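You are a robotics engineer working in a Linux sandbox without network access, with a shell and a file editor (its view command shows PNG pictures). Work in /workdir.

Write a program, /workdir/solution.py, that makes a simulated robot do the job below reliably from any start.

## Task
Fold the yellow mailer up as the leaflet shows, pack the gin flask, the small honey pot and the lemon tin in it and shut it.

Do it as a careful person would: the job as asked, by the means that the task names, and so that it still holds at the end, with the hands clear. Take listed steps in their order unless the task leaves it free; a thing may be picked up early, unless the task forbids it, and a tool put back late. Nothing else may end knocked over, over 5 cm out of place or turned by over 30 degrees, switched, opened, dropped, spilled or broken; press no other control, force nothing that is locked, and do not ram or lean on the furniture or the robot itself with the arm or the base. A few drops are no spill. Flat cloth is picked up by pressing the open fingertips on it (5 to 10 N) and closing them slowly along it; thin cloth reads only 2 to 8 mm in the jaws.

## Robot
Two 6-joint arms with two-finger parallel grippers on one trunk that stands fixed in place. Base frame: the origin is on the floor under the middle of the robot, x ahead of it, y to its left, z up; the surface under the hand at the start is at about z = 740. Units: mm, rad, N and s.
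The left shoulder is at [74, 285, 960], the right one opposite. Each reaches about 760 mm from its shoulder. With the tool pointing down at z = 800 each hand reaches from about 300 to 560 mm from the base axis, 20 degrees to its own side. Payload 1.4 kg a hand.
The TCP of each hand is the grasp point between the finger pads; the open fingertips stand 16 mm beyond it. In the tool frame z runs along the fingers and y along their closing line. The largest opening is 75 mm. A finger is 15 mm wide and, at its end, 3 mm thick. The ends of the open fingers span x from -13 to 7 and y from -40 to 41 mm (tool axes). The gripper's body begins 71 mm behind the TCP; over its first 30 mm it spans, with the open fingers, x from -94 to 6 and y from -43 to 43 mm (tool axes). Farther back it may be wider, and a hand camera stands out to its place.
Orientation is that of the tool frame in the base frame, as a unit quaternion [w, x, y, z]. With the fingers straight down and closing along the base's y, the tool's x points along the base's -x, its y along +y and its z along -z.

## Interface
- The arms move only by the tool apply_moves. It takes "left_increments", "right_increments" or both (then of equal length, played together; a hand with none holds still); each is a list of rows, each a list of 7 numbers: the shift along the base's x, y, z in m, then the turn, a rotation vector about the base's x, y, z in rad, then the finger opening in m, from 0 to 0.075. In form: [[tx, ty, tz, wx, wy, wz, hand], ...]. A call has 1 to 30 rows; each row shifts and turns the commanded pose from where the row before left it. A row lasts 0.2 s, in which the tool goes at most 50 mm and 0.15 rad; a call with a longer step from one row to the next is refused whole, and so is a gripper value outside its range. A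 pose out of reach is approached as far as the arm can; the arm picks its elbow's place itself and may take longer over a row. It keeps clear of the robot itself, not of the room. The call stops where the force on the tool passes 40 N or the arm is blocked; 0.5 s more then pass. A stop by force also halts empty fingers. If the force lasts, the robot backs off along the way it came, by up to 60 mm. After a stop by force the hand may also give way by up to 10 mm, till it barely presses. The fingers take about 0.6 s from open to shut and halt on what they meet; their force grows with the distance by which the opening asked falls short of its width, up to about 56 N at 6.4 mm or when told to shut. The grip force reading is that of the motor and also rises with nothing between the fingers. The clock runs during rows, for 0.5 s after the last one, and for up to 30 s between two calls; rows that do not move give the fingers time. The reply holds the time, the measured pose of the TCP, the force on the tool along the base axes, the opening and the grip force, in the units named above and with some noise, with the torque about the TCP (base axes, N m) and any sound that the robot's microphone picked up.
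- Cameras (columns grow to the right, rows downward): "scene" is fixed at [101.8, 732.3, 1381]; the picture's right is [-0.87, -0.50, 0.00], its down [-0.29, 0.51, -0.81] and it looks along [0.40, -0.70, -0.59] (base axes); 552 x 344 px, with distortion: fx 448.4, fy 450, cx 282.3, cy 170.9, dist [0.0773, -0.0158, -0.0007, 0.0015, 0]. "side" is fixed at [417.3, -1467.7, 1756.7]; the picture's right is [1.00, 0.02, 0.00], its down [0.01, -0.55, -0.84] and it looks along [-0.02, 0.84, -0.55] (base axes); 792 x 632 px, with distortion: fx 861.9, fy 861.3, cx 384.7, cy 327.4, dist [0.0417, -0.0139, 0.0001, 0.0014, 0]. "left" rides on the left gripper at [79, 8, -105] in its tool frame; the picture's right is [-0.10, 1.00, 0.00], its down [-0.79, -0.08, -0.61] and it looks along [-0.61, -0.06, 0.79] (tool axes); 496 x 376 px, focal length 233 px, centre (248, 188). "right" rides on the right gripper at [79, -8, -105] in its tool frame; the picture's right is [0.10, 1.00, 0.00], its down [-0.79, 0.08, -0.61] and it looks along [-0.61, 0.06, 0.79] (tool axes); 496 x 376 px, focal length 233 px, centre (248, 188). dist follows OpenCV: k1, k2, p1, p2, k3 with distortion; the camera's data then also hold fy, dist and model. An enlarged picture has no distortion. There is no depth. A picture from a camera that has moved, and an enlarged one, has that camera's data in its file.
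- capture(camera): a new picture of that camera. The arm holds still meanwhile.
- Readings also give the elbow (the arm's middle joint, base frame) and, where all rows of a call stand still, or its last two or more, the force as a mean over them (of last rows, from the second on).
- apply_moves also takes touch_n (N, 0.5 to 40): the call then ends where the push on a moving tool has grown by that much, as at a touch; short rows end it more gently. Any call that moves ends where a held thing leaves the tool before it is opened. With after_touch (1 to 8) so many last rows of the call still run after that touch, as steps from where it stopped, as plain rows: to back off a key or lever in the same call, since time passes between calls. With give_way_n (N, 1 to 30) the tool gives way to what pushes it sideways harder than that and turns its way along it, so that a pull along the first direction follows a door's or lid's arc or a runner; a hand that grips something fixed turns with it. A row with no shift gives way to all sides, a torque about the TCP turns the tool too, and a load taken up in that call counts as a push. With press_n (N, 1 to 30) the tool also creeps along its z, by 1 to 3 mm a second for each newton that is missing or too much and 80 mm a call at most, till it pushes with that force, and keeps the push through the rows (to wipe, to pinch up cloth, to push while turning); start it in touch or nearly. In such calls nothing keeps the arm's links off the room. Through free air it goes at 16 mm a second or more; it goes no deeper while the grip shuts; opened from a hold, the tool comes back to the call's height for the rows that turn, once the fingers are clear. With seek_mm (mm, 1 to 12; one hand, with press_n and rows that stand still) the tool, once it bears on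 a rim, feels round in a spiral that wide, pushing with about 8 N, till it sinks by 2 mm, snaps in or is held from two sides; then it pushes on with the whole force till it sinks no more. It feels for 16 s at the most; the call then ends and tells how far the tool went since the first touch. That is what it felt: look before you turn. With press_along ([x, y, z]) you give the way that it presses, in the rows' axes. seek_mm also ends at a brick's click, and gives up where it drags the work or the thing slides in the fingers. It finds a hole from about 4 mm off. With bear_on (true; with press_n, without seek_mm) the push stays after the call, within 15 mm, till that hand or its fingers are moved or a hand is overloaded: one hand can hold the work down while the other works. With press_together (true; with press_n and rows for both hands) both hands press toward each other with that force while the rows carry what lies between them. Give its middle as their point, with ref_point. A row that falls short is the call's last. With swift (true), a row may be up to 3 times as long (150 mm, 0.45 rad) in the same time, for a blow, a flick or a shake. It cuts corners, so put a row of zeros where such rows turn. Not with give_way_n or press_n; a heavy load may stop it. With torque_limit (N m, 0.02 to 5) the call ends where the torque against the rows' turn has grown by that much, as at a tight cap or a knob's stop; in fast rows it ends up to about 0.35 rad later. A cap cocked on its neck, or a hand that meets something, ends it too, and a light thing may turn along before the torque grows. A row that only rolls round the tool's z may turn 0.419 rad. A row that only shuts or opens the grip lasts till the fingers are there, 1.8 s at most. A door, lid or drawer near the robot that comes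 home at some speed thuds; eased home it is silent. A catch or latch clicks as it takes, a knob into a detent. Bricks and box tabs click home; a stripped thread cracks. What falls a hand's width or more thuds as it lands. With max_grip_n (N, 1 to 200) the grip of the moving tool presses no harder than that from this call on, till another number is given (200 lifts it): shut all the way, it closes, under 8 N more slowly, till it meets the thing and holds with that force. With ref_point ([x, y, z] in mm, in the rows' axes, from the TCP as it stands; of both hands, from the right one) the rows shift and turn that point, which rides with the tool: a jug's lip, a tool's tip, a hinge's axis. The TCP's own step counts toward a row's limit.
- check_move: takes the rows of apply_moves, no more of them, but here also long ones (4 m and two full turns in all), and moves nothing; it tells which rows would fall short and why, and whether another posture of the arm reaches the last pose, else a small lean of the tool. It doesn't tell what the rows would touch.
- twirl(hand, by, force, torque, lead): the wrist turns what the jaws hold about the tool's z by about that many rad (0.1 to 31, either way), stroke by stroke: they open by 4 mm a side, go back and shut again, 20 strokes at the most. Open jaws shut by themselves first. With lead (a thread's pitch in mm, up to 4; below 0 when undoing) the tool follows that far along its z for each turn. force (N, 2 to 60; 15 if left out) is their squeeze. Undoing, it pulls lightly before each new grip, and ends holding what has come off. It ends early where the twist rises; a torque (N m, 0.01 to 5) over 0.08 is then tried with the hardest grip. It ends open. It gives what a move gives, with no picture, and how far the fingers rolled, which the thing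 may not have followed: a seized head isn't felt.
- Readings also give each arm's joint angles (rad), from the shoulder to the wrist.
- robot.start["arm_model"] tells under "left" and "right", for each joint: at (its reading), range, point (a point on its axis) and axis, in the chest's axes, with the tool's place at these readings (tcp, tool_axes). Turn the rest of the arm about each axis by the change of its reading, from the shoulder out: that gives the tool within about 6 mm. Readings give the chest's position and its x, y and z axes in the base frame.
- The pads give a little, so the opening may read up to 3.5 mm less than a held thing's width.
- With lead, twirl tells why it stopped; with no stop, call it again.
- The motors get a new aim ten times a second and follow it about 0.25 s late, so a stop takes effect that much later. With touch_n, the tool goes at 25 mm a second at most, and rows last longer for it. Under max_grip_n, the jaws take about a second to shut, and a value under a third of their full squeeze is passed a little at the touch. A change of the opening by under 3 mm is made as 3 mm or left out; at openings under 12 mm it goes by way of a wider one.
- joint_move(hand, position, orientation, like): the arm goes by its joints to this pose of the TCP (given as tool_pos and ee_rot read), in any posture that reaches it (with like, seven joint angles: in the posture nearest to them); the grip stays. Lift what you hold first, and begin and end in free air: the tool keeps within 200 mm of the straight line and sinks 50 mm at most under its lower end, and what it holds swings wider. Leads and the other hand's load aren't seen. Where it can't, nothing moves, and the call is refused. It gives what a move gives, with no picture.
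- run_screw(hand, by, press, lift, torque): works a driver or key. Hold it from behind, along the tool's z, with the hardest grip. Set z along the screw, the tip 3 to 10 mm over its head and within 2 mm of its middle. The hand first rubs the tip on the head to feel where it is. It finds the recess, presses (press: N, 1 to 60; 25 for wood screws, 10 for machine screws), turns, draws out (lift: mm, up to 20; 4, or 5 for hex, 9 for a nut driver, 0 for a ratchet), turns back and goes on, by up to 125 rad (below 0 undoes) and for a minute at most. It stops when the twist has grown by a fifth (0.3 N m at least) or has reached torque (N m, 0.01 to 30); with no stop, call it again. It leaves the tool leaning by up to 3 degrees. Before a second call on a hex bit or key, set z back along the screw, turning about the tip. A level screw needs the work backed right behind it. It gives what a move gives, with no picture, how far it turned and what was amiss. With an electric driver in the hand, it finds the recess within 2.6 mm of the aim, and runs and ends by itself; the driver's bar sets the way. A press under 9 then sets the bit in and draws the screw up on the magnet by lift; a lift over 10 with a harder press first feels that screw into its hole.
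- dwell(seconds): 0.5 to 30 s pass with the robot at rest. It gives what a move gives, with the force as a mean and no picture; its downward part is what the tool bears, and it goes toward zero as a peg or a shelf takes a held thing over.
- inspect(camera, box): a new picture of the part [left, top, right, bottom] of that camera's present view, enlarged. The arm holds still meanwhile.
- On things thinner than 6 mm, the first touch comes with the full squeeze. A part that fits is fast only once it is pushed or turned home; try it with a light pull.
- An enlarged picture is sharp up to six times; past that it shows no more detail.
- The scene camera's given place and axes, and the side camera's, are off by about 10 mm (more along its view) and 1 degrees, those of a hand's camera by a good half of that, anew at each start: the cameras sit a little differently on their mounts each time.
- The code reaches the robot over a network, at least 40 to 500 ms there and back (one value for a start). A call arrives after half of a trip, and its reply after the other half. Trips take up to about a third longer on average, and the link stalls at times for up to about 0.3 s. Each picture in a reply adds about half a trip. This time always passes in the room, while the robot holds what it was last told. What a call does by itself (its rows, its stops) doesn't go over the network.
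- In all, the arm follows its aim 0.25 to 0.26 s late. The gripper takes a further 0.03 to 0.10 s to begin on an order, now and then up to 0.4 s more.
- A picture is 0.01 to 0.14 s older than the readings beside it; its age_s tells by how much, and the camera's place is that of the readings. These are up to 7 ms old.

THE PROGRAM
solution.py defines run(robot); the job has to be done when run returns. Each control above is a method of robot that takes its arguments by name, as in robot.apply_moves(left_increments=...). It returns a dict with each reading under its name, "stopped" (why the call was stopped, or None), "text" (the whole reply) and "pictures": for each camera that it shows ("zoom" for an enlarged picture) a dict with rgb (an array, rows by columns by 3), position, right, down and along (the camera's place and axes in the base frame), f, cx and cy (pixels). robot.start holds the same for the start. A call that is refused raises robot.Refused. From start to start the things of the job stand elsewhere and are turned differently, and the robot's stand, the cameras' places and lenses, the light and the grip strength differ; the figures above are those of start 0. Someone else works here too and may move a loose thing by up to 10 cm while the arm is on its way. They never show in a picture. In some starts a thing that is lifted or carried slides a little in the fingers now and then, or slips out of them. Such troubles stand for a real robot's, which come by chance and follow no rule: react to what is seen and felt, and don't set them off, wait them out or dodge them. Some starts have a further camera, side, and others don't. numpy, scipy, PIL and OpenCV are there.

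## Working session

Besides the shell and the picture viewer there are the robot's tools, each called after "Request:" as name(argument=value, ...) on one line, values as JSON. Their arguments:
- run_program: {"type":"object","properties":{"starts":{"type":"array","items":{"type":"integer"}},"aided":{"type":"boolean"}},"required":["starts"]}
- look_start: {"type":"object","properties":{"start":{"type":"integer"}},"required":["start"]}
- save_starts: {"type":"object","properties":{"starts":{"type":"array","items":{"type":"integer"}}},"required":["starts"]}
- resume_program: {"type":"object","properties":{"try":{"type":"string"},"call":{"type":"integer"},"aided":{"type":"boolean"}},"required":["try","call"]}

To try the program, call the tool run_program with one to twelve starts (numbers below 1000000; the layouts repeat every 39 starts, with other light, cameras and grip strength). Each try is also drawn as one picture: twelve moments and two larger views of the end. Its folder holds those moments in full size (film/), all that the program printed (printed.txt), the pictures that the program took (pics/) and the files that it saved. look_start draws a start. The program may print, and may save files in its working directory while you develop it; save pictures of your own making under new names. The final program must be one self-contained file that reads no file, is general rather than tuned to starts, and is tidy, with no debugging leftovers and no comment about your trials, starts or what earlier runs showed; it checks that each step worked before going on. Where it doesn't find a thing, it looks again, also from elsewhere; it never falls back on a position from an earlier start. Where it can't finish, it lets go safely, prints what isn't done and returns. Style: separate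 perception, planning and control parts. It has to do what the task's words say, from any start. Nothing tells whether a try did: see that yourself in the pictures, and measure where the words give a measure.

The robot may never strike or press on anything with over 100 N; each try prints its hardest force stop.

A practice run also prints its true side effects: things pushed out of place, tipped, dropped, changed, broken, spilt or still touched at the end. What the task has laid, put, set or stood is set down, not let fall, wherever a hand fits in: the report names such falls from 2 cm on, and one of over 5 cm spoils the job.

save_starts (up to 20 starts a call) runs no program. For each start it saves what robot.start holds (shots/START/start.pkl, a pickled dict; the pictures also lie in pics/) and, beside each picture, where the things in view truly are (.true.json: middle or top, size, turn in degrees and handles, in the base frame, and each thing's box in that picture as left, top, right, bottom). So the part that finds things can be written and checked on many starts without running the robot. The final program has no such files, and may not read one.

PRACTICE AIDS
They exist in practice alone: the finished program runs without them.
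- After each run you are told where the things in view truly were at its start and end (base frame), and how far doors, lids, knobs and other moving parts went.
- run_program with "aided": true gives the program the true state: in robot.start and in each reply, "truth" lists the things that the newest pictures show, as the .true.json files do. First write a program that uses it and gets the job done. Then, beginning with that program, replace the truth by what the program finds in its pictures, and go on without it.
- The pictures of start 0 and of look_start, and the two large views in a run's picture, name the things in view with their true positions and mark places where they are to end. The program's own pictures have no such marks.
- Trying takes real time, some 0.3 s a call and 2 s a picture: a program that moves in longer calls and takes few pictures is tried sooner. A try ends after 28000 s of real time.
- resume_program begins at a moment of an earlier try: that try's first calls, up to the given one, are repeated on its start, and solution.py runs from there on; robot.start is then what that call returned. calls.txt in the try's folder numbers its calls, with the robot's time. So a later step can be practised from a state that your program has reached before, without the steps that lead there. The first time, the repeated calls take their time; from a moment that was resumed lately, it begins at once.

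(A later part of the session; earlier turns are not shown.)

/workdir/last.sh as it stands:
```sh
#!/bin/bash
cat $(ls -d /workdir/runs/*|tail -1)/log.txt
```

```bash
cd /workdir; cat dev/base.py dev/model.py
```

```text
import numpy as np, cv2, pickle, time, os, json
from scipy.spatial.transform import Rotation as Rot
np.set_printoptions(precision=1,suppress=True,linewidth=200)
def unit(v): v=np.asarray(v,float); return v/np.linalg.norm(v)
def rv(v): return Rot.from_rotvec(v).as_matrix()
def Rz(d): return rv([0,0,np.radians(d)])
def quatR(q): return Rot.from_quat([q[1],q[2],q[3],q[0]]).as_matrix()
DOWN=np.diag([-1.,1,-1])
def frame(z,x):
    z=unit(z); x=np.asarray(x,float); x=unit(x-z*(x@z)); return np.column_stack([x,np.cross(z,x),z])
def proj(p,P):
    d=np.asarray(P,float)-p['position']; w=d@p['along']; x=d@p['right']/w; y=d@p['down']/w
    if 'dist' in p:
        k1,k2,p1,p2,k3=p['dist']; r2=x*x+y*y; f=1+k1*r2+k2*r2*r2
        x,y=x*f+2*p1*x*y+p2*(r2+2*x*x),y*f+p1*(r2+2*y*y)+2*p2*x*y
    return np.stack([x*p['f']+p['cx'],y*p.get('fy',p['f'])+p['cy']],-1)
def loadpic(path):
    p=json.load(open(path[:-4]+'.json'))
    for k in ['position','right','down','along']: p[k]=np.array(p[k])
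    p['rgb']=cv2.imread(path)[:,:,::-1].copy(); return p
class Bot:
    def __init__(s,robot):
        s.robot=robot; s.r=robot.start; s.f=open('log.txt','w')
        s.cmd={h:[s.pos(h),s.rot(h),s.r[h+'_width']] for h in ['left','right']}
        s.hist=[]; s.n=0
    def log(s,*a): print(*a,file=s.f,flush=True)
    def pos(s,h): return np.array(s.r[h+'_tool_pos'],float)
    def rot(s,h): return quatR(s.r[h+'_ee_rot'])
    def force(s,h): return np.array(s.r[h+'_contact_force'],float)
    def go(s,left=None,right=None,step=25,turn=0.12,n=1,**kw):
        tg={h:t for h,t in [('left',left),('right',right)] if t is not None}
        N=n; rows={}
        for h,t in tg.items():
            c=s.cmd[h]; t=tg[h]=[c[i] if i>=len(t) or t[i] is None else (np.array(t[i],float) if i<2 else t[i]) for i in range(3)]
            w=Rot.from_matrix(t[1]@c[1].T).as_rotvec(); d=t[0]-c[0]
            N=max(N,int(np.ceil(np.linalg.norm(d)/step)),int(np.ceil(np.linalg.norm(w)/turn))); rows[h]=(d,w,t[2])
        for k in range(0,N,30):
            m=min(30,N-k)
            s.r=s.robot.apply_moves(**{h+'_increments':[[*(d/N/1000),*(w/N),g/1000]]*m for h,(d,w,g) in rows.items()},**kw); s.n+=1
            if s.r['stopped']: s.log('STOP',s.r['stopped']); break
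        for h,t in tg.items():
            s.cmd[h]=t if not s.r['stopped'] else [s.pos(h),s.rot(h),t[2]]
        s.hist.append(({h:list(c) for h,c in s.cmd.items()},{k:v for k,v in s.r.items() if k not in('pictures','text')}))
        if 'click' in s.r['text'] or 'sound' in s.r['text']: s.log('SOUND',[l for l in s.r['text'].split('\n') if 'click' in l or 'sound' in l])
        return s.r
    def zoom(s,cam,P,half):
        p=s.robot.start['pictures'][cam] if cam in('scene','side') else None
        c=proj(p,P); h=half*p['f']/((np.array(P)-p['position'])@p['along']); a=p['rgb'].shape[1]/p['rgb'].shape[0]
        s.r={**s.r,**s.robot.inspect(camera=cam,box=[float(x) for x in(c[0]-h*a,c[1]-h,c[0]+h*a,c[1]+h)])}; s.n+=1
        return s.r['pictures']['zoom']
    def cap(s,cam):
        s.r={**s.r,**s.robot.capture(camera=cam)}; s.n+=1; return s.r['pictures'][cam]
    def save(s): pickle.dump(s.hist,open('hist.pkl','wb'))
class Arm:
    def __init__(s,m,chest=(0,0,960)):
        I=[0,1,3,4,5,6]; s.I=I
        s.at=np.array(m['at'])[I]; s.lim=np.array(m['range'])[I]; s.pt=np.array(m['point'])[I]+chest
        s.ax=np.array(m['axis'])[I]; s.ax/=np.linalg.norm(s.ax,axis=1)[:,None]
        s.tcp=np.array(m['tcp'])+chest; u,_,v=np.linalg.svd(np.array(m['tool_axes']).T); s.R0=u@v
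    def fk(s,q,full=False):
        R=np.eye(3); t=np.zeros(3); P=[];A=[]
        for i in range(6):
            P.append(R@s.pt[i]+t); A.append(R@s.ax[i])
            a=s.ax[i]; th=q[i]-s.at[i]; K=np.array([[0,-a[2],a[1]],[a[2],0,-a[0]],[-a[1],a[0],0]])
            r=np.eye(3)+np.sin(th)*K+(1-np.cos(th))*K@K
            t=t+R@(s.pt[i]-r@s.pt[i]); R=R@r
        p=R@s.tcp+t
        if full: return p,R@s.R0,np.array(P),np.array(A)
        return p,R@s.R0
    def jac(s,q):
        p,R,P,A=s.fk(q,True); return np.vstack([np.cross(A,p-P).T,A.T])
    def ik(s,p,R,q=None,it=40):
        q=s.at.copy() if q is None else np.array(q,float)
        for _ in range(it):
            p0,R0,P,A=s.fk(q,True); e=np.r_[(p-p0)/200,Rot.from_matrix(R@R0.T).as_rotvec()]
            if np.abs(e).max()<2e-4: break
            J=np.vstack([np.cross(A,p0-P).T/200,A.T])
            d=np.linalg.solve(J.T@J+1e-3*np.eye(6),J.T@e); d*=min(1,0.5/np.abs(d).max())
            q=np.clip(q+d,s.lim[:,0],s.lim[:,1])
        return q,np.abs(e).max()
def q6(r,h): return np.array(r[h+'_joint angles'])[[0,1,3,4,5,6]]
def tool(yaw=0,pitch=0,roll=0):
    """yaw about z; pitch>0: fingers point away from the camera side (forward); roll>0: fingers point left"""
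    return Rz(yaw)@rv([0,-np.radians(pitch),0])@rv([np.radians(roll),0,0])@DOWN
SPH=np.array([(0,1,0,0,10,6),(0,1,-8,3,-10,11),(0,1,-12,5,-35,15),(0,1,-45,8,-45,13),(0,1,-85,6,-55,12),(0,1,-5,10,-58,12),
    (0,2,-5,28,-72,15),(0,2,-84,30,-72,15),(0,2,-44,28,-72,15),
    (0,0,-44,0,-100,30),(0,0,-44,0,-135,31),(0,0,-44,0,-170,32),(0,0,87,0,-116,18),(0,0,45,0,-116,8),(0,0,10,0,-116,8),(0,0,-85,0,-95,14),
    (1,0,70,0,-76,34),(1,0,35,0,-72,30),(1,0,65,0,-45,32),(1,0,-4,0,-3,47),(1,2,9,8,0,42),
    (2,0,-45,0,20,45),(2,0,-100,0,35,42),(2,0,-160,0,40,42)],float)
_m=SPH[SPH[:,1]>0].copy(); _m[:,3]*=-1; SPG=np.r_[SPH[:,1]==1,-1.*(_m[:,1]==1)]; SPH=np.vstack([SPH,_m])
def spheres(arm,h,q,g):
    p,R,P,Ax=arm.fk(q,True); head=(1 if h=='left' else -1)*Ax[4]; pitch=Ax[3]; f=unit(P[3]-P[2])
    O=np.array([p,P[3],P[3]]); M=np.array([R,np.column_stack([head,pitch,np.cross(head,pitch)]),np.column_stack([f,pitch,np.cross(f,pitch)])])
    loc=SPH[:,2:5].copy(); loc[:,1]+=SPG*g/2; i=SPH[:,0].astype(int)
    return O[i]+np.einsum('sij,sj->si',M[i],loc)
def gap(a,b): return (np.linalg.norm(a[:,None]-b[None],axis=2)-SPH[:,5][:,None]-SPH[:,5]).min()
from base import *
T=3.0; ZT=740.0
def mir(p): return [(-x,y) for x,y in p]
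def sym(p): return p+mir(p)[::-1]
def flipy(p): return [(x,-y) for x,y in p]
EAR=[(90,57.4),(136,57.4),(139,60.8),(139,93),(114.5,108),(90,109.3)]
WING=[(82,114),(92,117),(102.5,125.3),(116,139.5),(129.6,158.3),(129.6,192.7),(82,209.6)]
# name: parent, hinge point, hinge axis, outline
PANELS={'base':(None,None,None,[(93.3,-54),(93.3,54),(-93.3,54),(-93.3,-54)]),
 'front':('base',(0,-54),(-1,0),sym([(90,-54),(90,-111.2),(10.5,-111.2),(7.4,-103.8),(0.1,-100.7)])),
 'back':('base',(0,54),(1,0),sym([(90,54),(90,112)])),
 'lid':('back',(0,112),(1,0),sym([(82,112),(82,216.7)])),
 'tuck':('lid',(0,216.7),(1,0),sym([(76.6,216.7),(76.6,249),(75,256.5),(70.7,263),(64.2,267.3),(56.6,268.8)]))}
for s,k in((1,'R'),(-1,'L')):
    m=(lambda p:p) if s>0 else mir
    PANELS['fe'+k]=('front',(90*s,0),(0,-s),m(flipy(EAR)))
    PANELS['be'+k]=('back',(90*s,0),(0,-s),m(EAR))
    PANELS['out'+k]=('base',(93.3*s,0),(0,-s),m([(93.3,-55.2),(151.3,-55.2),(151.3,55.2),(93.3,55.2)]))
    PANELS['top'+k]=('out'+k,(151.3*s,0),(0,-s),m([(151.3,-51.2),(158.2,-51),(158.2,51),(151.3,51.2)]))
    PANELS['in'+k]=('top'+k,(158.2*s,0),(0,-s),m([(158.2,-51),(213,-48.3),(213,48.3),(158.2,51)]))
    PANELS['wing'+k]=('lid',(82*s,0),(0,-s),m(WING))
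LONG={'front':'front wall','back':'back wall','lid':'lid','tuck':'tuck flap'}
for k,n in(('R','right'),('L','left')):
    LONG.update({'fe'+k:n+' front ear','be'+k:n+' back ear','out'+k:n+' outer wall','top'+k:n+' wall top','in'+k:n+' inner wall','wing'+k:n+' lid wing'})
SHORT={'yellow mailer '+v:k for k,v in LONG.items()}
def angles(r): return {SHORT[t['name']]:t['now'] for t in r['truth'] if t['name'] in SHORT}
def true_pose(r):
    th={t['name']:t for t in r['truth']}; m=th['yellow mailer']; c=np.array(m['centre'],float); c[2]=741.5
    num=0j
    for n,t in th.items():
        if n in SHORT and PANELS[SHORT[n]][0]=='base':
            a=complex(*PANELS[SHORT[n]][1]); b=complex(*(np.array(t['pivot'])-c)[:2]); num+=b*a.conjugate()
    y=m['yaw']
    if abs(num)>0: y=y+0.5*((np.degrees(np.angle(num))-y+180)%360-180)
    return c,y
def panel_frames(ang):
    F={'base':(np.eye(3),np.zeros(3))}
    for n,(par,p,a,_) in PANELS.items():
        if par:
            R,t=F[par]; r=rv(np.radians(ang.get(n,0))*np.array([*a,0.])); p=np.array([*p,0.])
            F[n]=(R@r,t+R@(p-r@p))
    return F
def flat_edges(step=4):
    """outline samples of the flat blank: points, outward normals"""
    polys=[np.array(v[3],'f4') for v in PANELS.values()]; P=[];N=[]
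    for po in polys:
        sg=np.sign(cv2.contourArea(po,True))
        for a,b in zip(po,np.roll(po,-1,0)):
            L=np.linalg.norm(b-a)
            if L<6: continue
            d=(b-a)/L; n=sg*np.array([d[1],-d[0]])
            for t in np.linspace(2.5,L-2.5,max(1,int(L/step))):
                p=a+d*t
                if all(cv2.pointPolygonTest(q,tuple(map(float,p+n*k)),False)<0 for q in polys for k in(2,6)): P.append([*p,1.5]);N.append([*n,0])
    return np.array(P),np.array(N)
FP,FN=flat_edges()
def yellow(rgb):
    f=rgb.astype('f4'); return np.minimum(f[...,0],f[...,1]*1.15)-f[...,2]
def samp(im,uv): return cv2.remap(im,uv[...,0].astype('f4'),uv[...,1].astype('f4'),cv2.INTER_LINEAR,borderValue=float('nan'))
def moved(p,x):
    R=rv(x[3:]); q=dict(p); q['position']=p['position']+x[:3]
    for k in('right','down','along'): q[k]=R@p[k]
    return q
def fit_cam(p,c,yaw,x0=None,radii=(40,30,20,12,8,5,3,3),dark=None):
    """camera pose correction from the flat blank at a known place"""
    Y=cv2.GaussianBlur(yellow(p['rgb']),(0,0),0.7); G=p['rgb'].astype('f4').mean(2)
    lev=np.percentile(Y[Y>30],60); Y=np.clip(Y/lev,-0.1,1.1)
    R=Rz(yaw); P=FP@R.T+c; N=FN@R.T; x=np.zeros(6) if x0 is None else x0.copy()
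    white=np.percentile(G,80)
    for rad in radii:
        q=moved(p,x); uv=proj(q,P-0.5); uv=proj(q,P)-0.5
        t=proj(q,P+np.cross([0,0,1],N))-0.5-uv; n=np.stack([t[:,1],-t[:,0]],1); n/=np.linalg.norm(n,axis=1)[:,None]
        n*=np.sign(((proj(q,P+N)-0.5-uv)*n).sum(1))[:,None]
        s=np.arange(-rad-4,rad+4.1,0.5); S=uv[:,None]+s[None,:,None]*n[:,None]
        y=samp(Y,S); g=samp(G,S)
        d=(y[:,6:-10]-y[:,10:-6]); ok=(g[:,16:]>0.45*white)&(y[:,16:]<0.4)
        d=np.nan_to_num(d*ok); ss=s[8:-8]
        j=np.argmax(d*np.exp(-0.3*(ss/rad)**2),1); i=np.arange(len(j)); good=(d[i,j]>0.3)&(j>0)&(j<len(ss)-1)&((P-q['position'])@q['along']>20)
        j=np.clip(j,1,len(ss)-2); a,b,cc=d[i,j-1],d[i,j],d[i,j+1]
        off=ss[j]+0.5*np.clip(0.5*(a-cc)/(a-2*b+cc-1e-9),-1,1)
        tgt=uv+off[:,None]*n
        f=lambda x:((proj(moved(p,x),P[good])-0.5-tgt[good])*n[good]).sum(1)
        for it in range(4):
            r=f(x); J=np.stack([(f(x+e)-r)/e.sum() for e in np.diag([.1,.1,.1,1e-3,1e-3,1e-3])],1)
            w=1/(1+(r/(0.2*rad))**2); pr=np.diag([1/15**2]*3+[1/0.08**2]*3)*(0.3*rad)**2*3
            x=x-np.linalg.solve(J.T@(J*w[:,None])+pr,J.T@(w*r)+pr@x)
    r=f(x); return x,np.sum(np.abs(r)<1),np.median(np.abs(r)),(np.flatnonzero(good),r)
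def draw(p,c,yaw,ang={},k=2,col=(0,0,255)):
    im=cv2.resize(p['rgb'][:,:,::-1].copy(),None,fx=k,fy=k,interpolation=cv2.INTER_CUBIC); R=Rz(yaw)
    for n,(r,t) in panel_frames(ang).items():
        P=np.array([[x,y,1.5] for x,y in PANELS[n][3]]); P=(P@r.T+t)@R.T+c
        if ((P-p['position'])@p['along']).min()>5: cv2.polylines(im,[((proj(p,P)*k-0.5)*16).astype('i4')],True,col,1,cv2.LINE_AA,4)
    return im
```

```bash
cd /workdir; cat dev/ctl.py dev/ops.py dev/off.py; cat solution.py
```

```text
from model import *
STD=('clock','left_','right_','chest','left joints','right joints')
KP=np.array([80,80,80,12,10,10.]); LAG=np.array([5,13,10,8,6,5])*1e-3
class W:
    """waypoint; unset fields keep their value"""
    def __init__(s,p=None,R=None,w=None,F=None,at=None): s.p=p;s.R=R;s.w=w;s.F=F;s.at=at
class Exp:
    DQ={'right':np.radians([-1.3,-0.8,1.5,-1,-2.8,0.4]),'left':np.radians([-0.1,-1,2.1,-3,-1.3,-0.1])}
    def __init__(s,robot,state=None):
        s.robot=robot; s.r=robot.start; s.f=open('log.txt','w'); s.n=0; s.hist=[]; s.pics=[]
        s.st=pickle.load(open('/workdir/shots/0/start.pkl','rb'))
        s.arm={h:Arm(s.st['arm_model'][h]) for h in('left','right')}
        s.lag={h:np.array([LAG,LAG]) for h in s.arm}; s.c=np.array([398.3,-62.6,741.5]); s.yaw=-98.3; s.A={}
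        if state: s.cmd,s.tgt,s.c,s.yaw,s.slack,s.r,s.A,s.qt=pickle.load(open('/workdir/runs/'+state+'.pkl','rb'))
        else:
            s.cmd={h:s.read(h) for h in s.arm}; s.slack={h:np.zeros(6) for h in s.arm}; s.qt={h:s.q(h)+s.DQ[h] for h in s.arm}
            s.tgt={h:W(*s.tip(h),s.r[h+'_width'],np.zeros(3)) for h in s.arm}
    def log(s,*a): print(*a,file=s.f,flush=True)
    def mark(s,name):
        pickle.dump((s.cmd,s.tgt,s.c,s.yaw,s.slack,{k:v for k,v in s.r.items() if k!='pictures'},s.A,s.qt),open(name+'.pkl','wb')); s.log('MARK',name,'call',s.n)
    def read(s,h): return np.array(s.r[h+'_tool_pos'],float),quatR(s.r[h+'_ee_rot'])
    def q(s,h): return s.arm[h].ik(*s.read(h),q6(s.r,h))[0]
    def tip(s,h,at=(0,0,16)):
        p,R=s.arm[h].fk(s.q(h)+s.DQ[h]); return p+R@at,R
    def B(s,*p): return s.c+Rz(s.yaw)@np.array(p,float)
    def V(s,*p): return Rz(s.yaw)@np.array(p,float)
    def inB(s,p): return Rz(s.yaw).T@(p-s.c)
    def RB(s,*a): return Rz(s.yaw+90)@tool(*a)
    def low(s,R,w):
        """tool point: lowest corner of the lower finger"""
        return np.array([5*-np.sign(R[2,0])*min(1,abs(R[2,0])*10),-np.sign(R[2,1])*w/2,16])
    def path(s,left=None,right=None,step=25,turn=0.11,hold=0,free=False,**kw):
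        P={h:(w if isinstance(w,list) else [w]) for h,w in(('left',left),('right',right)) if w is not None}
        seq={h:[] for h in P}; qs={h:[] for h in P}
        for k in range(max(len(w) for w in P.values())):
            N=1; seg={}
            for h,ws in P.items():
                c=s.tgt[h]; t=ws[min(k,len(ws)-1)]; R=c.R if t.R is None else t.R
                p=c.p if t.p is None else t.p if t.at is None else t.p-R@(np.array(t.at)-[0,0,16])
                t=W(p,R,c.w if t.w is None else t.w,c.F if t.F is None else np.array(t.F,float))
                a=Rot.from_matrix(t.R@c.R.T).as_rotvec(); seg[h]=(c,t,a); s.tgt[h]=t
                N=max(N,int(np.ceil(max(np.linalg.norm(t.p-c.p)/step,np.linalg.norm(a)/turn,np.linalg.norm(t.F-c.F)/5))))
            for h,(c,t,a) in seg.items():
                A=s.arm[h]
                for f in np.arange(1,N+1)/N:
                    R=rv(a*f)@c.R; p=c.p+f*(t.p-c.p); q,err=A.ik(p-16*R[:,2],R,s.qt[h])
                    if err>2e-3: s.log('UNREACH',h,s.inB(p),err,np.degrees(q)); raise RuntimeError('unreachable')
                    s.slack[h]=np.clip(s.slack[h]+(q-s.qt[h])/0.002,-1,1); s.qt[h]=q
                    _,_,O,X=A.fk(q,True); tau=np.cross(X,p-O)@(c.F+f*(t.F-c.F))/1000
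                    k=s.slack[h]; qc=q+np.where(k>0,s.lag[h][0],s.lag[h][1])*k+tau/KP
                    seq[h].append((*A.fk(qc-s.DQ[h]),t.w)); qs[h].append((q,t.w))
        mg=1e9
        for k in range(len(qs[h])):
            mg=min(mg,gap(*[spheres(s.arm[a],a,*(qs[a][k] if a in P else (s.qt[a],s.tgt[a].w))) for a in('left','right')]))
        if mg<10: s.log('GAP',round(mg))
        if mg<-3: raise RuntimeError('arms too close')
        if free:
            bad=[(k,h,c) for h in P for k,(q,g) in enumerate(qs[h]) for c in [clear(s,h,q,w=g,tol=0)] if c]
            if bad: s.log('TOUCH',len(qs[h]),bad[0],bad[len(bad)//2],bad[-1])
        rows={h:[] for h in P}
        for h in P:
            for p,R,g in seq[h]+[seq[h][-1]]*hold:
                c=s.cmd[h]; rows[h].append([*((p-c[0])/1000),*Rot.from_matrix(R@c[1].T).as_rotvec(),g/1000]); s.cmd[h]=(p,R)
        X=np.hstack([rows[h] for h in P]); out=[]
        for x in X:
            x=x.reshape(-1,7).copy(); n=int(max(np.linalg.norm(x[:,:3],axis=1).max()/0.049,np.linalg.norm(x[:,3:6],axis=1).max()/0.148))+1
            x[:,:6]/=n; out+=[x]*n
        for k in range(0,len(out),30):
            s.r=s.robot.apply_moves(**{h+'_increments':[x[i].tolist() for x in out[k:k+30]] for i,h in enumerate(P)},**kw); s.n+=1
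            ex=[l for l in s.r['text'].split('\n') if not l.startswith(STD)]
            if ex: s.log('TEXT',ex)
            s.A.update(angles(s.r))
            if s.r['stopped'] or any('short by' in l for l in ex):
                s.show(list(P)[0],'STOP')
                s.look('side'); raise RuntimeError('stopped')
        for h in P: s.hist.append((h,s.cmd[h],s.tgt[h].F,s.qt[h]-s.DQ[h],{k:v for k,v in s.r.items() if k.startswith(h)}))
        pickle.dump(s.hist,open('hist.pkl','wb'))
    def settle(s,h,tol=1.2,n=3):
        for _ in range(n):
            q=s.q(h); err=np.linalg.norm(s.tip(h)[0]-s.tgt[h].p); s.errs=getattr(s,'errs',[])+[round(float(err),1)]
            if err<tol: break
            if err>20: s.show(h,'FAR'); s.look('side'); raise RuntimeError('far')
            d=s.arm[h].ik(*s.cmd[h],q)[0]-q; k=s.slack[h]
            for i,m in enumerate((k>0.9,k<-0.9)): s.lag[h][i][m]=np.clip((d*np.sign(k))[m],0.2*LAG[m],2.5*LAG[m])
            s.qt[h]=q+s.DQ[h]; s.path(**{h:W()})
        s.log('  settle',s.errs,round(float(np.linalg.norm(s.tip(h)[0]-s.tgt[h].p)),1)); s.errs=[]
    def here(s,h):
        """take the measured pose as the planned one"""
        s.tgt[h].p,s.tgt[h].R=s.tip(h); s.qt[h]=s.q(h)+s.DQ[h]
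    def show(s,h,tag='',parts=None,at=(0,0,16)):
        a=angles(s.r); p=s.inB(s.tip(h,at)[0]); t=s.tgt[h]
        try: c,y=true_pose(s.r); m=f'{s.inB(c)[:2]} {y-s.yaw:.1f}'
        except KeyError: m=''
        s.log(s.n,tag,h[0],'to',s.inB(t.p+t.R@(np.array(at)-[0,0,16])),'at',p,'F',(Rz(s.yaw).T@s.r[h+'_contact_force']).round(),'w',s.r[h+'_width'],'box',m,' '.join(f'{k}={v}' for k,v in a.items() if (abs(v)>1.5 if parts is None else k in parts)),*[f'[{a[0]} {c}]' for a in('left','right') for c in [clear(s,a,skip=parts or ())] if c])
    def look(s,cam='side',at=(0,0,20),half=130):
        if cam in('left','right') and half<100:
            sg=1 if cam=='right' else -1; d=np.array(at)-[79,-8*sg,-105]; z=d@[-.61,.06*sg,.79]; u=248+233*(d@[.1*sg,1,0])/z; v=188+233*(d@[-.79,.08*sg,-.61])/z; k=233*half/z
            r=s.robot.inspect(camera=cam,box=[u-k*1.32,v-k,u+k*1.32,v+k]); p=r['pictures']['zoom']
        elif cam in('left','right'): r=s.robot.capture(camera=cam); p=r['pictures'][cam]
        elif half is None: r=s.robot.capture(camera=cam); p=r['pictures'][cam]
        else:
            p0=s.st['pictures'][cam]; P=s.B(*at); c=proj(p0,P); h=half*p0['f']/((P-p0['position'])@p0['along']); a=p0['rgb'].shape[1]/p0['rgb'].shape[0]
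            r=s.robot.inspect(camera=cam,box=[float(x) for x in(c[0]-h*a,c[1]-h,c[0]+h*a,c[1]+h)]); p=r['pictures']['zoom']
        s.r={**s.r,**r}; s.n+=1; s.A.update(angles(s.r))
        im=cv2.resize((255*(p['rgb'][:,:,::-1]/255.)**0.8).astype('u1'),(440,330),interpolation=cv2.INTER_AREA); cv2.putText(im,str(s.n),(5,20),0,0.7,(0,0,255),2)
        s.pics.append(im); L=s.pics+[0*im]*(-len(s.pics)%3)
        cv2.imwrite('/workdir/v/a.png',np.vstack([np.hstack(L[i:i+3]) for i in range(0,len(L),3)]))
        return p
    def sync(s):
        c,y=true_pose(s.r); s.c=c; s.yaw=y
def guard(f):
    def run(robot):
        try: f(robot)
        except RuntimeError as x: print('ERR',x)
    return run
def swing(e,h,point,axis,deg,step=6,**kw):
    """waypoints that turn the present target about an axis (box frame)"""
    t=e.tgt[h]; n=int(np.ceil(abs(deg)/step)); P=e.B(*point); out=[]
    for f in np.arange(1,n+1)/n:
        r=rv(e.V(*axis)*np.radians(deg)*f); out.append(W(P+r@(t.p-P),r@t.R,**kw))
    return out
def compl(e,h,at=(0,0,16)):
    A=e.arm[h]; p,R,O,X=A.fk(e.qt[h],True); J=np.cross(X,p+R@at-O).T; return J@np.diag(1/KP)@J.T/1000
def follow(e,h,fn,ts,parts,f=0,fmax=16,gain=0.8,step=6,quiet=False):
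    """fn(t)->(W, unit push direction); the push force is adapted to the measured lag"""
    for t in ts:
        w,d=fn(t); F0=np.zeros(3) if w.F is None else w.F; w.F=F0+f*d; at=(0,0,16) if w.at is None else w.at
        e.path(**{h:w},step=step); err=w.p-e.tip(h,at)[0]; c=d@compl(e,h,at)@d
        if not quiet: e.log('   ',e.n,t,'f %.1f'%f,'err',Rz(e.yaw).T@err,'lag %.1f c %.1f'%(err@d,c),' '.join(f'{k}={e.A[k]}' for k in parts))
        f=float(np.clip(f+gain*(err@d)/c,0,fmax))
    return f
def onpanel(e,name,ang,pt,z,x,**kw):
    """tool pose with the fingertips at pt of a panel (flat coordinates), fingers along z, camera toward x"""
    R,t=panel_frames(ang)[name]; Q=Rz(e.yaw)@R
    return W(e.B(*(R@np.array([*pt,0.][:3])+t)),Q@frame([*z,0][:3],[*x,0][:3]),**kw)
def away(e,h,d,**kw): t=e.tgt[h]; return W(t.p-d*t.R[:,2],**kw)
def keys(K,n):
    """rows interpolated between key rows, n[i] steps each"""
    K=np.array(K,float); n=[n]*(len(K)-1) if np.isscalar(n) else n
    return [tuple(np.round(a+(b-a)*f,1).tolist()) for a,b,m in zip(K,K[1:],n) for f in np.arange(1,m+1)/m]
def face(e,name,ang,pt,R,w,finger,off=1.5):
    """fingertip (finger=+-1 along tool y) on the outside of a panel; returns W and the push direction"""
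    Q,t=panel_frames(ang)[name]; a=np.array([0,finger*(w/2+1),16])
    return W(e.B(*(Q@np.array([*pt,-off])+t)),R,w,at=a),e.V(*Q[:,2])
def straddle(e,O,I,y=0,s=1,pitch=0,**kw):
    """outer fingertip at O=(x,z), inner one at I; s=1 right side"""
    d=np.array(I,float)-O; w=np.hypot(*d); roll=np.degrees(np.arctan2(d[1],-d[0]))
    return W(e.B(s*O[0],y,O[1]),e.RB(0,pitch,s*roll),w,at=np.array([0,-s*w/2,16]),**kw)
def _finger():
    P=[]
    for L in range(14,72,7):
        xs=np.interp(L,[0,10,20,30,40,50,60],[5,14,26,42,62,86,94])
        for x in np.linspace(3,-xs+3,max(2,int(xs/7))):
            P.append((x,3,16-L))
            if x>-10: P.append((x,0.3*L,16-L))
    return np.array(P)
FING=_finger(); HULL={n:cv2.convexHull(np.array(v[3],'f4'))[:,0].astype(float) for n,v in PANELS.items()}
def polydist(po,Y):
    d=np.roll(po,-1,0)-po; r=Y[:,None]-po; t=np.clip((r*d).sum(2)/(d*d).sum(1),0,1); c=d[:,0]*r[...,1]-d[:,1]*r[...,0]
    return np.linalg.norm(r-t[...,None]*d,axis=2).min(1)*~((c>=0).all(1)|(c<=0).all(1))
def clear(e,h,pose=None,ang=None,skip=(),w=None,tol=3):
    """smallest clearances between hand parts and panels"""
    q=e.q(h)+e.DQ[h] if pose is None else pose; w=e.r[h+'_width'] if w is None else w; p,R=e.arm[h].fk(q)
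    S=spheres(e.arm[h],h,q,w); k=(SPH[:,1]!=1); pts=[S[k]]; rad=[SPH[k,5]]; nm=[('cam' if r[0]==0 and r[2]>0 else 'body' if r[0]==0 else 'wrist') for r in SPH[k]]
    for sg in(1,-1): F=FING*[1,sg,1]+[0,sg*w/2,0]; pts.append(p+F@R.T); rad.append(np.full(len(F),3.)); nm+=[f'f{sg}:{int(f[0])},{int(16-f[2])}' for f in F]
    X=(np.vstack(pts)-e.c)@Rz(e.yaw); rad=np.concatenate(rad); out=[]
    for n,(r,t) in panel_frames(e.A if ang is None else ang).items():
        if n in skip: continue
        Y=(X-t)@r; po=np.array(PANELS[n][3],'f4'); d=polydist(HULL[n],Y[:,:2])
        g=np.hypot(d,np.maximum(0,np.abs(Y[:,2])-1.5))-rad; i=g.argmin()
        if g[i]<tol: out.append(f'{n}/{nm[i]}={g[i]:.0f}')
    g=X[:,2]+1.5-rad
    if g.min()<6: out.append(f'table/{nm[g.argmin()]}={g.min():.0f}')
    return ' '.join(out)
from ctl import *
HAND={1:'right',-1:'left'}; SIDE={1:'R',-1:'L'}
class Side:
    """mirrored view of the box frame: s=1 right hand and right side"""
    def __init__(m,e,s): m.e=e; m.s=s; m.h=HAND[s]; m.o=HAND[-s]; m.k=SIDE[s]
    def B(m,x,y,z): return m.e.B(m.s*x,y,z)
    def V(m,x,y,z): return m.e.V(m.s*x,y,z)
    def R(m,yaw,pitch,roll): return m.e.RB(m.s*yaw,pitch,m.s*roll)
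    def go(m,w,**kw): m.e.path(**{m.h:w},**kw)
    def outer(m,w,z=16,x=0): return np.array([x,-m.s*w/2,z])
    def up(m,z,**kw): p=m.e.tgt[m.h].p.copy(); p[2]=max(p[2],741.5+z); return W(p,F=(0,0,0),**kw)
def hold(m,x=45,y=10,w=70,F=20):
    m.go([m.up(90),W(m.B(x,y,90),m.R(90,35,0),w)]); m.go([W(m.B(x,y,4)),W(F=m.V(0,0,-F))],step=20)
def park(m): m.go(W(F=(0,0,0))); m.go([m.up(100),W(m.B(190,-10,130),m.R(0,15,0))])
def scoop(m,x,y,pitch,w=36,F=6):
    e=m.e; R=m.R(0,pitch,12); a=e.low(R,w)
    m.go([m.up(75),W(m.B(x+10,y,75),R,w,at=a),W(m.B(x+6,y,7),at=a)]); e.settle(m.h)
    m.go([W(m.B(x+6,y,-1),at=a),W(F=m.V(0,0,-6)),W(m.B(x,y,-1),at=a,F=m.V(-F,0,-6)),W(F=m.V(-F,0,-3)),W(F=m.V(-F,0,0))],step=3)
    return a
def polar(m,x0,y,t,r,at,off=0,fr=0,ft=0,**kw):
    t=np.radians(t); u=np.array([np.cos(t),0,np.sin(t)]); d=np.array([-u[2],0,u[0]])
    return W(m.B(*([x0,y,0]+u*r-d*off)),F=m.V(*(d*ft-u*fr)),at=at,**kw)
def ear(m,name,y,pitch):
    e=m.e; P=[name+m.k]; a=scoop(m,139,y,pitch)
    m.go([polar(m,90,y,t,49,a,fr=6,ft=min(t/10,1.5)) for t in(2,5,8,12,16,20,26,32,40,50,60)],step=2); e.show(m.h,'60',P,a)
    m.go([polar(m,90,y,t,r,a,1.5,fr,2) for t,r,fr in((66,44,3),(75,39,0),(90,38,0),(105,38,0),(120,38,0),(135,38,0),(150,38,0),(165,38,0),(178,38,0))],step=7); e.show(m.h,'178',P,a)
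    m.go(polar(m,90,y,179,38,a,1.5,0,7),hold=1); e.show(m.h,'press',P,a)
    m.go([polar(m,90,y,t,40,a,1.5,0,max(0,t-90)/45) for t in range(165,70,-15)]+[polar(m,90,y,75,70,a)],step=10); e.show(m.h,'off',P,a)
def flap(m,pitch=0):
    e=m.e; P=[k+m.k for k in('out','top','in')]; a=scoop(m,213,0,pitch)
    m.go([polar(m,155,0,t,58,a,fr=6,ft=min(t/14,1)) for t in(3,8,14,22,32,44,56,68)],step=2); e.show(m.h,'68',P,a)
    m.go([W(F=(0,0,0)),polar(m,155,0,45,80,a)]); e.show(m.h,'off',P,a)
def onear(m,wall,th,s,t,x=90):
    """point of an ear (at 90 deg) when its wall stands at th; wall=-1 front, 1 back"""
    th=np.radians(th); return m.B(x,wall*(54+s*np.cos(th)-t*np.sin(th)),s*np.sin(th)+t*np.cos(th))
def grab(m,wall,th,pitch,s=26,t=24,tag=''):
    e=m.e; name='front' if wall<0 else 'back'; P=[name,name[0]+'e'+m.k]; R=m.R(0,pitch,0)
    x=90+t*np.cos(np.radians(e.A.get(P[1],95)))
    G=lambda d,**kw: W(onear(m,wall,th,s,t,x)-d*R[:,2],R,at=(0,0,14),**kw)
    m.go([m.up(90),W(G(65).p,m.R(0,max(pitch,10),0),30),G(42)],free=True); e.settle(m.h); m.go(G(0),step=12)
    m.go(W(w=0),hold=3); e.show(m.h,'pinch',P,(0,0,14))
def drop(m,d=55): m.go(W(w=28,F=(0,0,0)),hold=2); m.go(away(m.e,m.h,d))
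def stroke(m,wall,deg,F=0,to=None):
    e=m.e; name='front' if wall<0 else 'back'; P=[name,name[0]+'e'+m.k]
    ws=swing(e,m.h,(0,wall*54,0),(wall,0,0),deg,F=m.V(0,0,-F))
    if to is not None:
        for k,w in enumerate(ws):
            f=(k+1)/len(ws); r=Rz((to[2]-e.yaw)*f); w.p=e.c+f*(np.array([*to[:2],741.5])-e.c)+r@(w.p-e.c); w.R=r@w.R
    m.go(ws,step=10); e.sync(); e.show(m.h,'swing',P); e.log('   box',e.c,e.yaw)
def carry(m,c,yaw):
    e=m.e; t=e.tgt[m.h]; out=[]
    for f in np.linspace(0,1,6)[1:]:
        r=Rz((yaw-e.yaw)*f); out.append(W(e.c+f*(np.array([*c,741.5])-e.c)+r@(t.p-e.c)+[0,0,2*(f<1)],r@t.R))
    m.go(out,step=12); e.sync()
def chamfer(wall,th,t):
    s=54-(t-24.5)*15/24.5; th=np.radians(th); return np.array([wall*(54+s*np.cos(th)-t*np.sin(th)),s*np.sin(th)+t*np.cos(th)])
def span(m,a,b,x,pitch=0,dz=0,**kw):
    """fingertips on the points a (front) and b (back), given as (y,z)"""
    d=b-a; R=m.R(90,pitch,0); R=rv(m.e.V(1,0,0)*np.arctan2(d[1],d[0]))@R
    return W(m.B(x,*((a+b)/2+[0,dz])),R,np.hypot(*d)-3,**kw)
def wallgrip(m,f,d=0,x=55,**kw): s=m.s; return onpanel(m.e,'front',{'front':f},(s*(x+.42*d),-96-.9*d),(-s*.42,.9),(s,0),**kw)
def TR(m,pitch,roll): return rv(m.e.V(0,1,0)*np.radians(m.s*roll))@m.R(0,pitch,0)
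def onin(al,be,ga,r,off=1.5):
    Q,t=panel_frames({'outR':al,'topR':be,'inR':ga})['inR']; return (Q@[158.2+r,0,-off]+t)[[0,2]],Q[:,2]
def tipat(m,P,pitch,roll,w,inner=False,y=-4,**kw):
    """lowest end corner of the outer (or inner) finger's pad at P=(x,z)"""
    return W(m.B(P[0],y,P[1]),TR(m,pitch,roll),w,at=np.array([5.*(pitch>10),(1 if inner else -1)*m.s*w/2,16]),**kw)
def strad(m,O,I,pitch,**kw):
    d=np.array(I,float)-O; return tipat(m,O,pitch,np.degrees(np.arctan2(d[1],-d[0])),np.hypot(*d),**kw)
def pass_a(m,pitch=35):
    e=m.e; P=[k+m.k for k in('out','top','in')]+['front','back']; b0=e.A[P[1]]
    def fn(k): p,n=onin(*k[:4]); return tipat(m,p,pitch,k[4],k[5]),m.V(*n)
    m.go([W(m.B(170,-50,110),TR(m,pitch,20),44),tipat(m,(232,40),pitch,42,44),tipat(m,(226,5),pitch,42,44)],free=True); e.settle(m.h)
    m.go([tipat(m,(208,5),pitch,42,44),fn((0,14,0,42,42,44))[0]],step=6); e.show(m.h,'under',P)
    f=follow(e,m.h,fn,keys([(0,14,0,42,42,44),(10,36,3,39,42,44),(45,42,6,36,35,44),(90,48,8,36,25,44),(92,92,10,36,15,44)],[1,2,2,2]),P,0.3)
    m.go([fn(k)[0] for k in keys([(92,90,10,36,15,44),(42,35,0,36,35,44)],6)]+[W(F=(0,0,0))],step=15)
    m.go(away(e,m.h,45)); e.show(m.h,'off',P)
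def pass_b(m,pitch=35,r=28):
    e=m.e; P=[k+m.k for k in('out','top','in')]+['front','back']; a0=[e.A[k] for k in P[:3]]
    I=lambda *k: onin(*k,r,2.5)[0]
    lead=lambda *k,**kw: strad(m,I(*k)+[43,-32],I(*k),pitch,**kw)
    w=lead(a0[0]-10,a0[1]-8,0); m.go([W(w.p+[0,0,35],w.R,w.w,at=w.at),w],free=True); e.settle(m.h)
    for k in keys([(a0[0],a0[1],0),(88,80,6)],3): m.go(lead(*k,F=m.V(-1,0,-1)),step=6); e.show(m.h,k,P)
    for k in [(90,85,6),(90,95,12),(90,97,25),(90,97,40),(90,95,60),(90,90,75),(90,90,88)]:
        m.go(strad(m,(94,33),I(*k),pitch,F=m.V(-1,0,-3)),step=6,hold=1); e.show(m.h,k,P)
        if k[2]==40: e.look('side',(90*m.s,0,30),70); e.look(m.h,at=(0,0,16),half=70)
    e.mark('near'+m.k)
    m.go(W(w=0),hold=3); e.show(m.h,'shut',P); e.look(m.h,at=(0,0,16),half=70)
    m.go(W(F=m.V(0,0,-12))); e.show(m.h,'press',P)
    m.go(W(F=(0,0,0))); m.go(W(w=26),hold=3); e.show(m.h,'open',P)
from ops import *
class Fake: start=pickle.load(open('/workdir/shots/0/start.pkl','rb'))
os.chdir('/tmp'); e=Exp(Fake); e.c=np.array([400,0,741.5]); e.yaw=-90; R=Side(e,1); L=Side(e,-1)
def test(m,w,A,skip=(),tol=15):
    at=np.array((0,0,16) if w.at is None else w.at); a=e.arm[m.h]; q,err=a.ik(w.p-w.R@at,w.R,None,100)
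    mg=np.degrees(np.minimum(q-a.lim[:,0],a.lim[:,1]-q))
    return ('UNREACH' if err>1e-3 else f'j{mg.argmin()}:{mg.min():.0f}')+' '+clear(e,m.h,q,A,skip,w.w,tol),q
import sys; sys.path.insert(0,'/workdir/dev')
from ops import *
@guard
def run(robot):
    e=Exp(robot,'065_start0/back'); e.sync(); R=Side(e,1); L=Side(e,-1); P=['front','back','feL','beL']
    stroke(R,1,-47,3,(405,-5,-90)); th=e.A['back']
    grab(L,1,th,50-(88-th),24,26); drop(R,40); e.sync(); f=e.A['front']; G=lambda *a,**k: wallgrip(R,*a,**k)
    R.go([W(R.B(110,-60,120),R.R(40,10,0)),G(f,60,w=30),G(f,32)],free=True); e.settle('right'); R.go(G(f),step=12); R.go(W(w=0),hold=3); e.show('right','pinch',P)
    R.go([G(t) for t in np.linspace(f,92,7)[1:]],step=8); e.sync(); e.show('right','up',P)
    stroke(L,1,90-e.A['back'],4); L.go(W(F=(0,0,-12))); e.show('left','90',P)
    R.go(W(w=40),hold=3); R.go(away(e,'right',40)); e.look('side',(0,0,50),150); e.show('left','alone',P); e.sync(); e.mark('H')
    pass_a(R); e.look('side',(60,0,50),120); e.sync(); e.mark('A')
    pass_b(R); e.look('side',(60,0,50),120); e.mark('B')
```

```bash
cd /workdir; ./last.sh; cat runs/068_start0/calls.txt | tail -12 | cut -c1-300; ls runs/068_start0
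```

```text
1 swing r to [82.5 61.  32.2] at [88.8 53.4 32.3] F [  5. -10.   4.] w 2.1 box [0. 0.] 0.0 beR=95.6 back=44.0
   box [398.   -8.  741.5] -88.0608401077803
  settle [2.5, 3.1, 3.9] 2.3
7 pinch l to [-90.8  53.2  35.4] at [-91.5  52.3  36.9] F [-1. -2. -0.] w 2.1 box [-1.  1.] 0.1 beL=89.4 back=43.9 [r beR/f1:-15,14=-1]
  settle [1.2] 1.2
12 pinch r to [ 55.  -83.3  30.1] at [ 53.1 -82.6  31.2] F [ 2. -2.  3.] w 2.3 box [0. 0.] -0.1 beL=89.2 front=44.9 back=43.5 feL=87.1
13 up r to [ 55.7 -54.8  42. ] at [ 52.2 -53.3  45.7] F [ 1. -6.  2.] w 2.3 box [0. 0.] 0.0 beL=89.3 front=88.5 feL=87.1 back=45.9
14 swing l to [-91.5  29.2  22.2] at [-93.9  25.6  20.3] F [-0.  2.  6.] w 2.1 box [0. 0.] 0.0 beL=89.0 back=86.8 [l feL/f-1:3,35=0] [r front/f1:3,14=-1]
   box [403.  -10.  741.5] -86.04070402238693
15 90 l to [-91.5  29.2  22.2] at [-94.3  24.   19. ] F [-0.  1. 14.] w 2.1 box [0. 0.] 0.2 beL=89.0 feL=86.8 front=89.5 back=86.9
18 alone l to [-91.5  29.2  22.2] at [-94.3  23.9  18.8] F [-0.  2. 14.] w 2.1 box [0. 0.] 0.2 beL=89.0 feL=86.7 back=86.9 front=89.6
MARK H call 18
  settle [2.9, 5.1, 3.4] 2.2
23 under r to [184.7   0.1  27.2] at [186.5   0.3  25.8] F [ 2.  2. -2.] w 44.4 box [0. 0.] 0.0 inR=-0.2 topR=16.5 outR=0.7 back=87.0 [l feL/f-1:3,35=-2 beL/f-1:3,14=-3]
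    24 (10.0, 36.0, 3.0, 39.0, 42.0, 44.0) f 0.3 err [-2.3  0.5  0.4] lag 2.0 c 5.0 outR=11.0 topR=28.1 inR=5.0 front=89.6 back=87.0
    25 (27.5, 39.0, 4.5, 37.5, 38.5, 44.0) f 0.6 err [-3.1 -0.1  1.2] lag 3.3 c 5.0 outR=23.2 topR=36.4 inR=8.2 front=89.6 back=87.0
    26 (45.0, 42.0, 6.0, 36.0, 35.0, 44.0) f 1.1 err [-1.  -1.2 -1.5] lag 1.1 c 4.3 outR=41.0 topR=41.2 inR=10.5 front=89.6 back=87.0
    27 (67.5, 45.0, 7.0, 36.0, 30.0, 44.0) f 1.4 err [ 1.5 -1.3 -2.2] lag -0.2 c 3.1 outR=72.3 topR=33.9 inR=7.0 front=89.6 back=87.0
    28 (90.0, 48.0, 8.0, 36.0, 25.0, 44.0) f 1.3 err [-4.1 -0.6  2. ] lag 0.6 c 2.8 outR=90.5 topR=42.7 inR=9.6 front=89.6 back=87.0
    29 (91.0, 70.0, 9.0, 36.0, 20.0, 44.0) f 1.5 err [-4.9 -0.5  1.7] lag -0.8 c 3.7 outR=90.5 topR=70.0 inR=10.8 front=89.6 back=87.0
    30 (92.0, 92.0, 10.0, 36.0, 15.0, 44.0) f 1.3 err [-3.2 -1.6  0.1] lag -0.9 c 5.3 outR=90.4 topR=96.3 inR=9.6 front=89.6 back=87.0
32 off r to [152.3 -25.7 125.4] at [152.6 -23.4 126.8] F [-2.  6. -1.] w 44.4 box [0. 0.] -0.0 inR=1.5 back=87.0 topR=47.8 front=89.6 [l feL/f-1:3,35=-2 beL/f-1:3,14=-3]
MARK A call 33
  settle [1.4, 0.9] 0.9
36 (61.8, 58.5, 2.0) r to [127.6   0.1  68.4] at [125.6  -2.5  65.3] F [ 2. -2. -1.] w 53.4 box [0. 0.] 0.0 topR=49.5 inR=1.5 outR=67.3 [l feL/f-1:3,35=-2 beL/f-1:3,14=-3]
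37 (74.9, 69.3, 4.0) r to [103.5   0.1  63.2] at [102.1  -1.4  62.4] F [ 3. -2.  3.] w 53.4 box [0. 0.] 0.0 topR=57.9 inR=1.6 outR=81.0 [l feL/f-1:3,35=-2 beL/f-1:3,14=-3]
38 (88.0, 80.0, 6.0) r to [84.2  0.1 51.1] at [81.6 -0.4 51.7] F [ 3. -3.  2.] w 53.6 box [0. 0.] 0.0 topR=73.7 inR=4.4 outR=90.4 [l feL/f-1:3,35=-2 beL/f-1:3,14=-3]
39 (90, 85, 6) r to [78.   0.1 49.1] at [77.1 -1.  47.2] F [ 1. -3.  5.] w 45.5 box [0. 0.] 0.0 topR=83.0 inR=5.8 outR=90.4 [l feL/f-1:3,35=-2 beL/f-1:3,14=-3]
40 (90, 95, 12) r to [77.8  0.1 44.8] at [77.5 -1.5 42.3] F [ 2. -0. -0.] w 40.0 box [0. 0.] 0.0 topR=97.8 inR=8.5 outR=90.4 [l feL/f-1:3,35=-2 beL/f-1:3,14=-3]
41 (90, 97, 25) r to [78.6  0.1 41.4] at [78.5 -1.5 38.7] F [ 2. -0. -2.] w 34.7 box [0. 0.] 0.0 topR=97.6 inR=25.9 outR=90.4 [l feL/f-1:3,35=-2 beL/f-1:3,14=-3]
42 (90, 97, 40) r to [80.3  0.1 38.5] at [79.8 -1.8 36.3] F [ 4. -4.  3.] w 30.4 box [0. 0.] 0.0 topR=98.3 inR=36.4 outR=90.4 [l feL/f-1:3,35=-2 beL/f-1:3,14=-3]
45 (90, 95, 60) r to [83.2  0.1 35.9] at [83.4 -1.5 34.1] F [ 4. -3.  3.] w 21.9 box [0. 0.] 0.0 topR=98.4 inR=55.7 outR=89.9 [l feL/f-1:3,35=-2 beL/f-1:3,14=-3]
46 (90, 90, 75) r to [85.1  0.1 35.2] at [84.9 -1.1 34.5] F [ 7. -4.  5.] w 19.1 box [0. 0.] 0.0 topR=95.3 inR=64.0 outR=90.5 [l feL/f-1:3,35=-2 beL/f-1:3,14=-3]
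GAP -2
47 (90, 90, 88) r to [87.7  0.1 34.3] at [84.3 -0.1 41. ] F [12. -7. 12.] w 19.6 box [-0.9  1.1] 0.7 topR=88.4 inR=73.4 outR=90.6 [l feL/f-1:3,35=-2 beL/f-1:3,14=-3]
MARK nearR call 47
GAP -2
48 shut r to [87.7  0.1 34.3] at [84.1  0.  41.1] F [12. -6. 11.] w 19.3 box [-0.9  1.1] 0.7 topR=87.0 inR=75.4 outR=90.6 [l feL/f-1:3,35=-2 beL/f-1:3,14=-3]
GAP -2
50 press r to [87.7  0.1 34.3] at [84.5 -2.9 34.7] F [10. -6. 16.] w 20.0 box [-2.   0.1] 0.0 topR=85.9 inR=77.0 outR=90.6 [l feL/f-1:3,42=-2 beL/f-1:3,14=-3]
GAP -2
GAP -2
52 open r to [87.7  0.1 34.3] at [86.3 -1.5 33. ] F [ 3. -2.  2.] w 26.5 box [-2.9  1.2] 0.0 inR=108.9 topR=69.5 outR=89.8 [l feL/f-1:3,42=-1 beL/f-1:3,14=-3]
MARK B call 53
165 341.3 s apply_moves
166 341.4 s inspect
167 341.6 s inspect
168 343.0 s apply_moves
169 344.5 s apply_moves
170 346.2 s apply_moves
171 347.6 s apply_moves
172 347.7 s inspect
173 348.9 s apply_moves
174 350.6 s apply_moves
175 352.2 s apply_moves
176 352.3 s inspect
A.pkl
B.pkl
H.pkl
calls.txt
film
film.png
hist.pkl
log.txt
nearR.pkl
pics
printed.txt
solution.py
```

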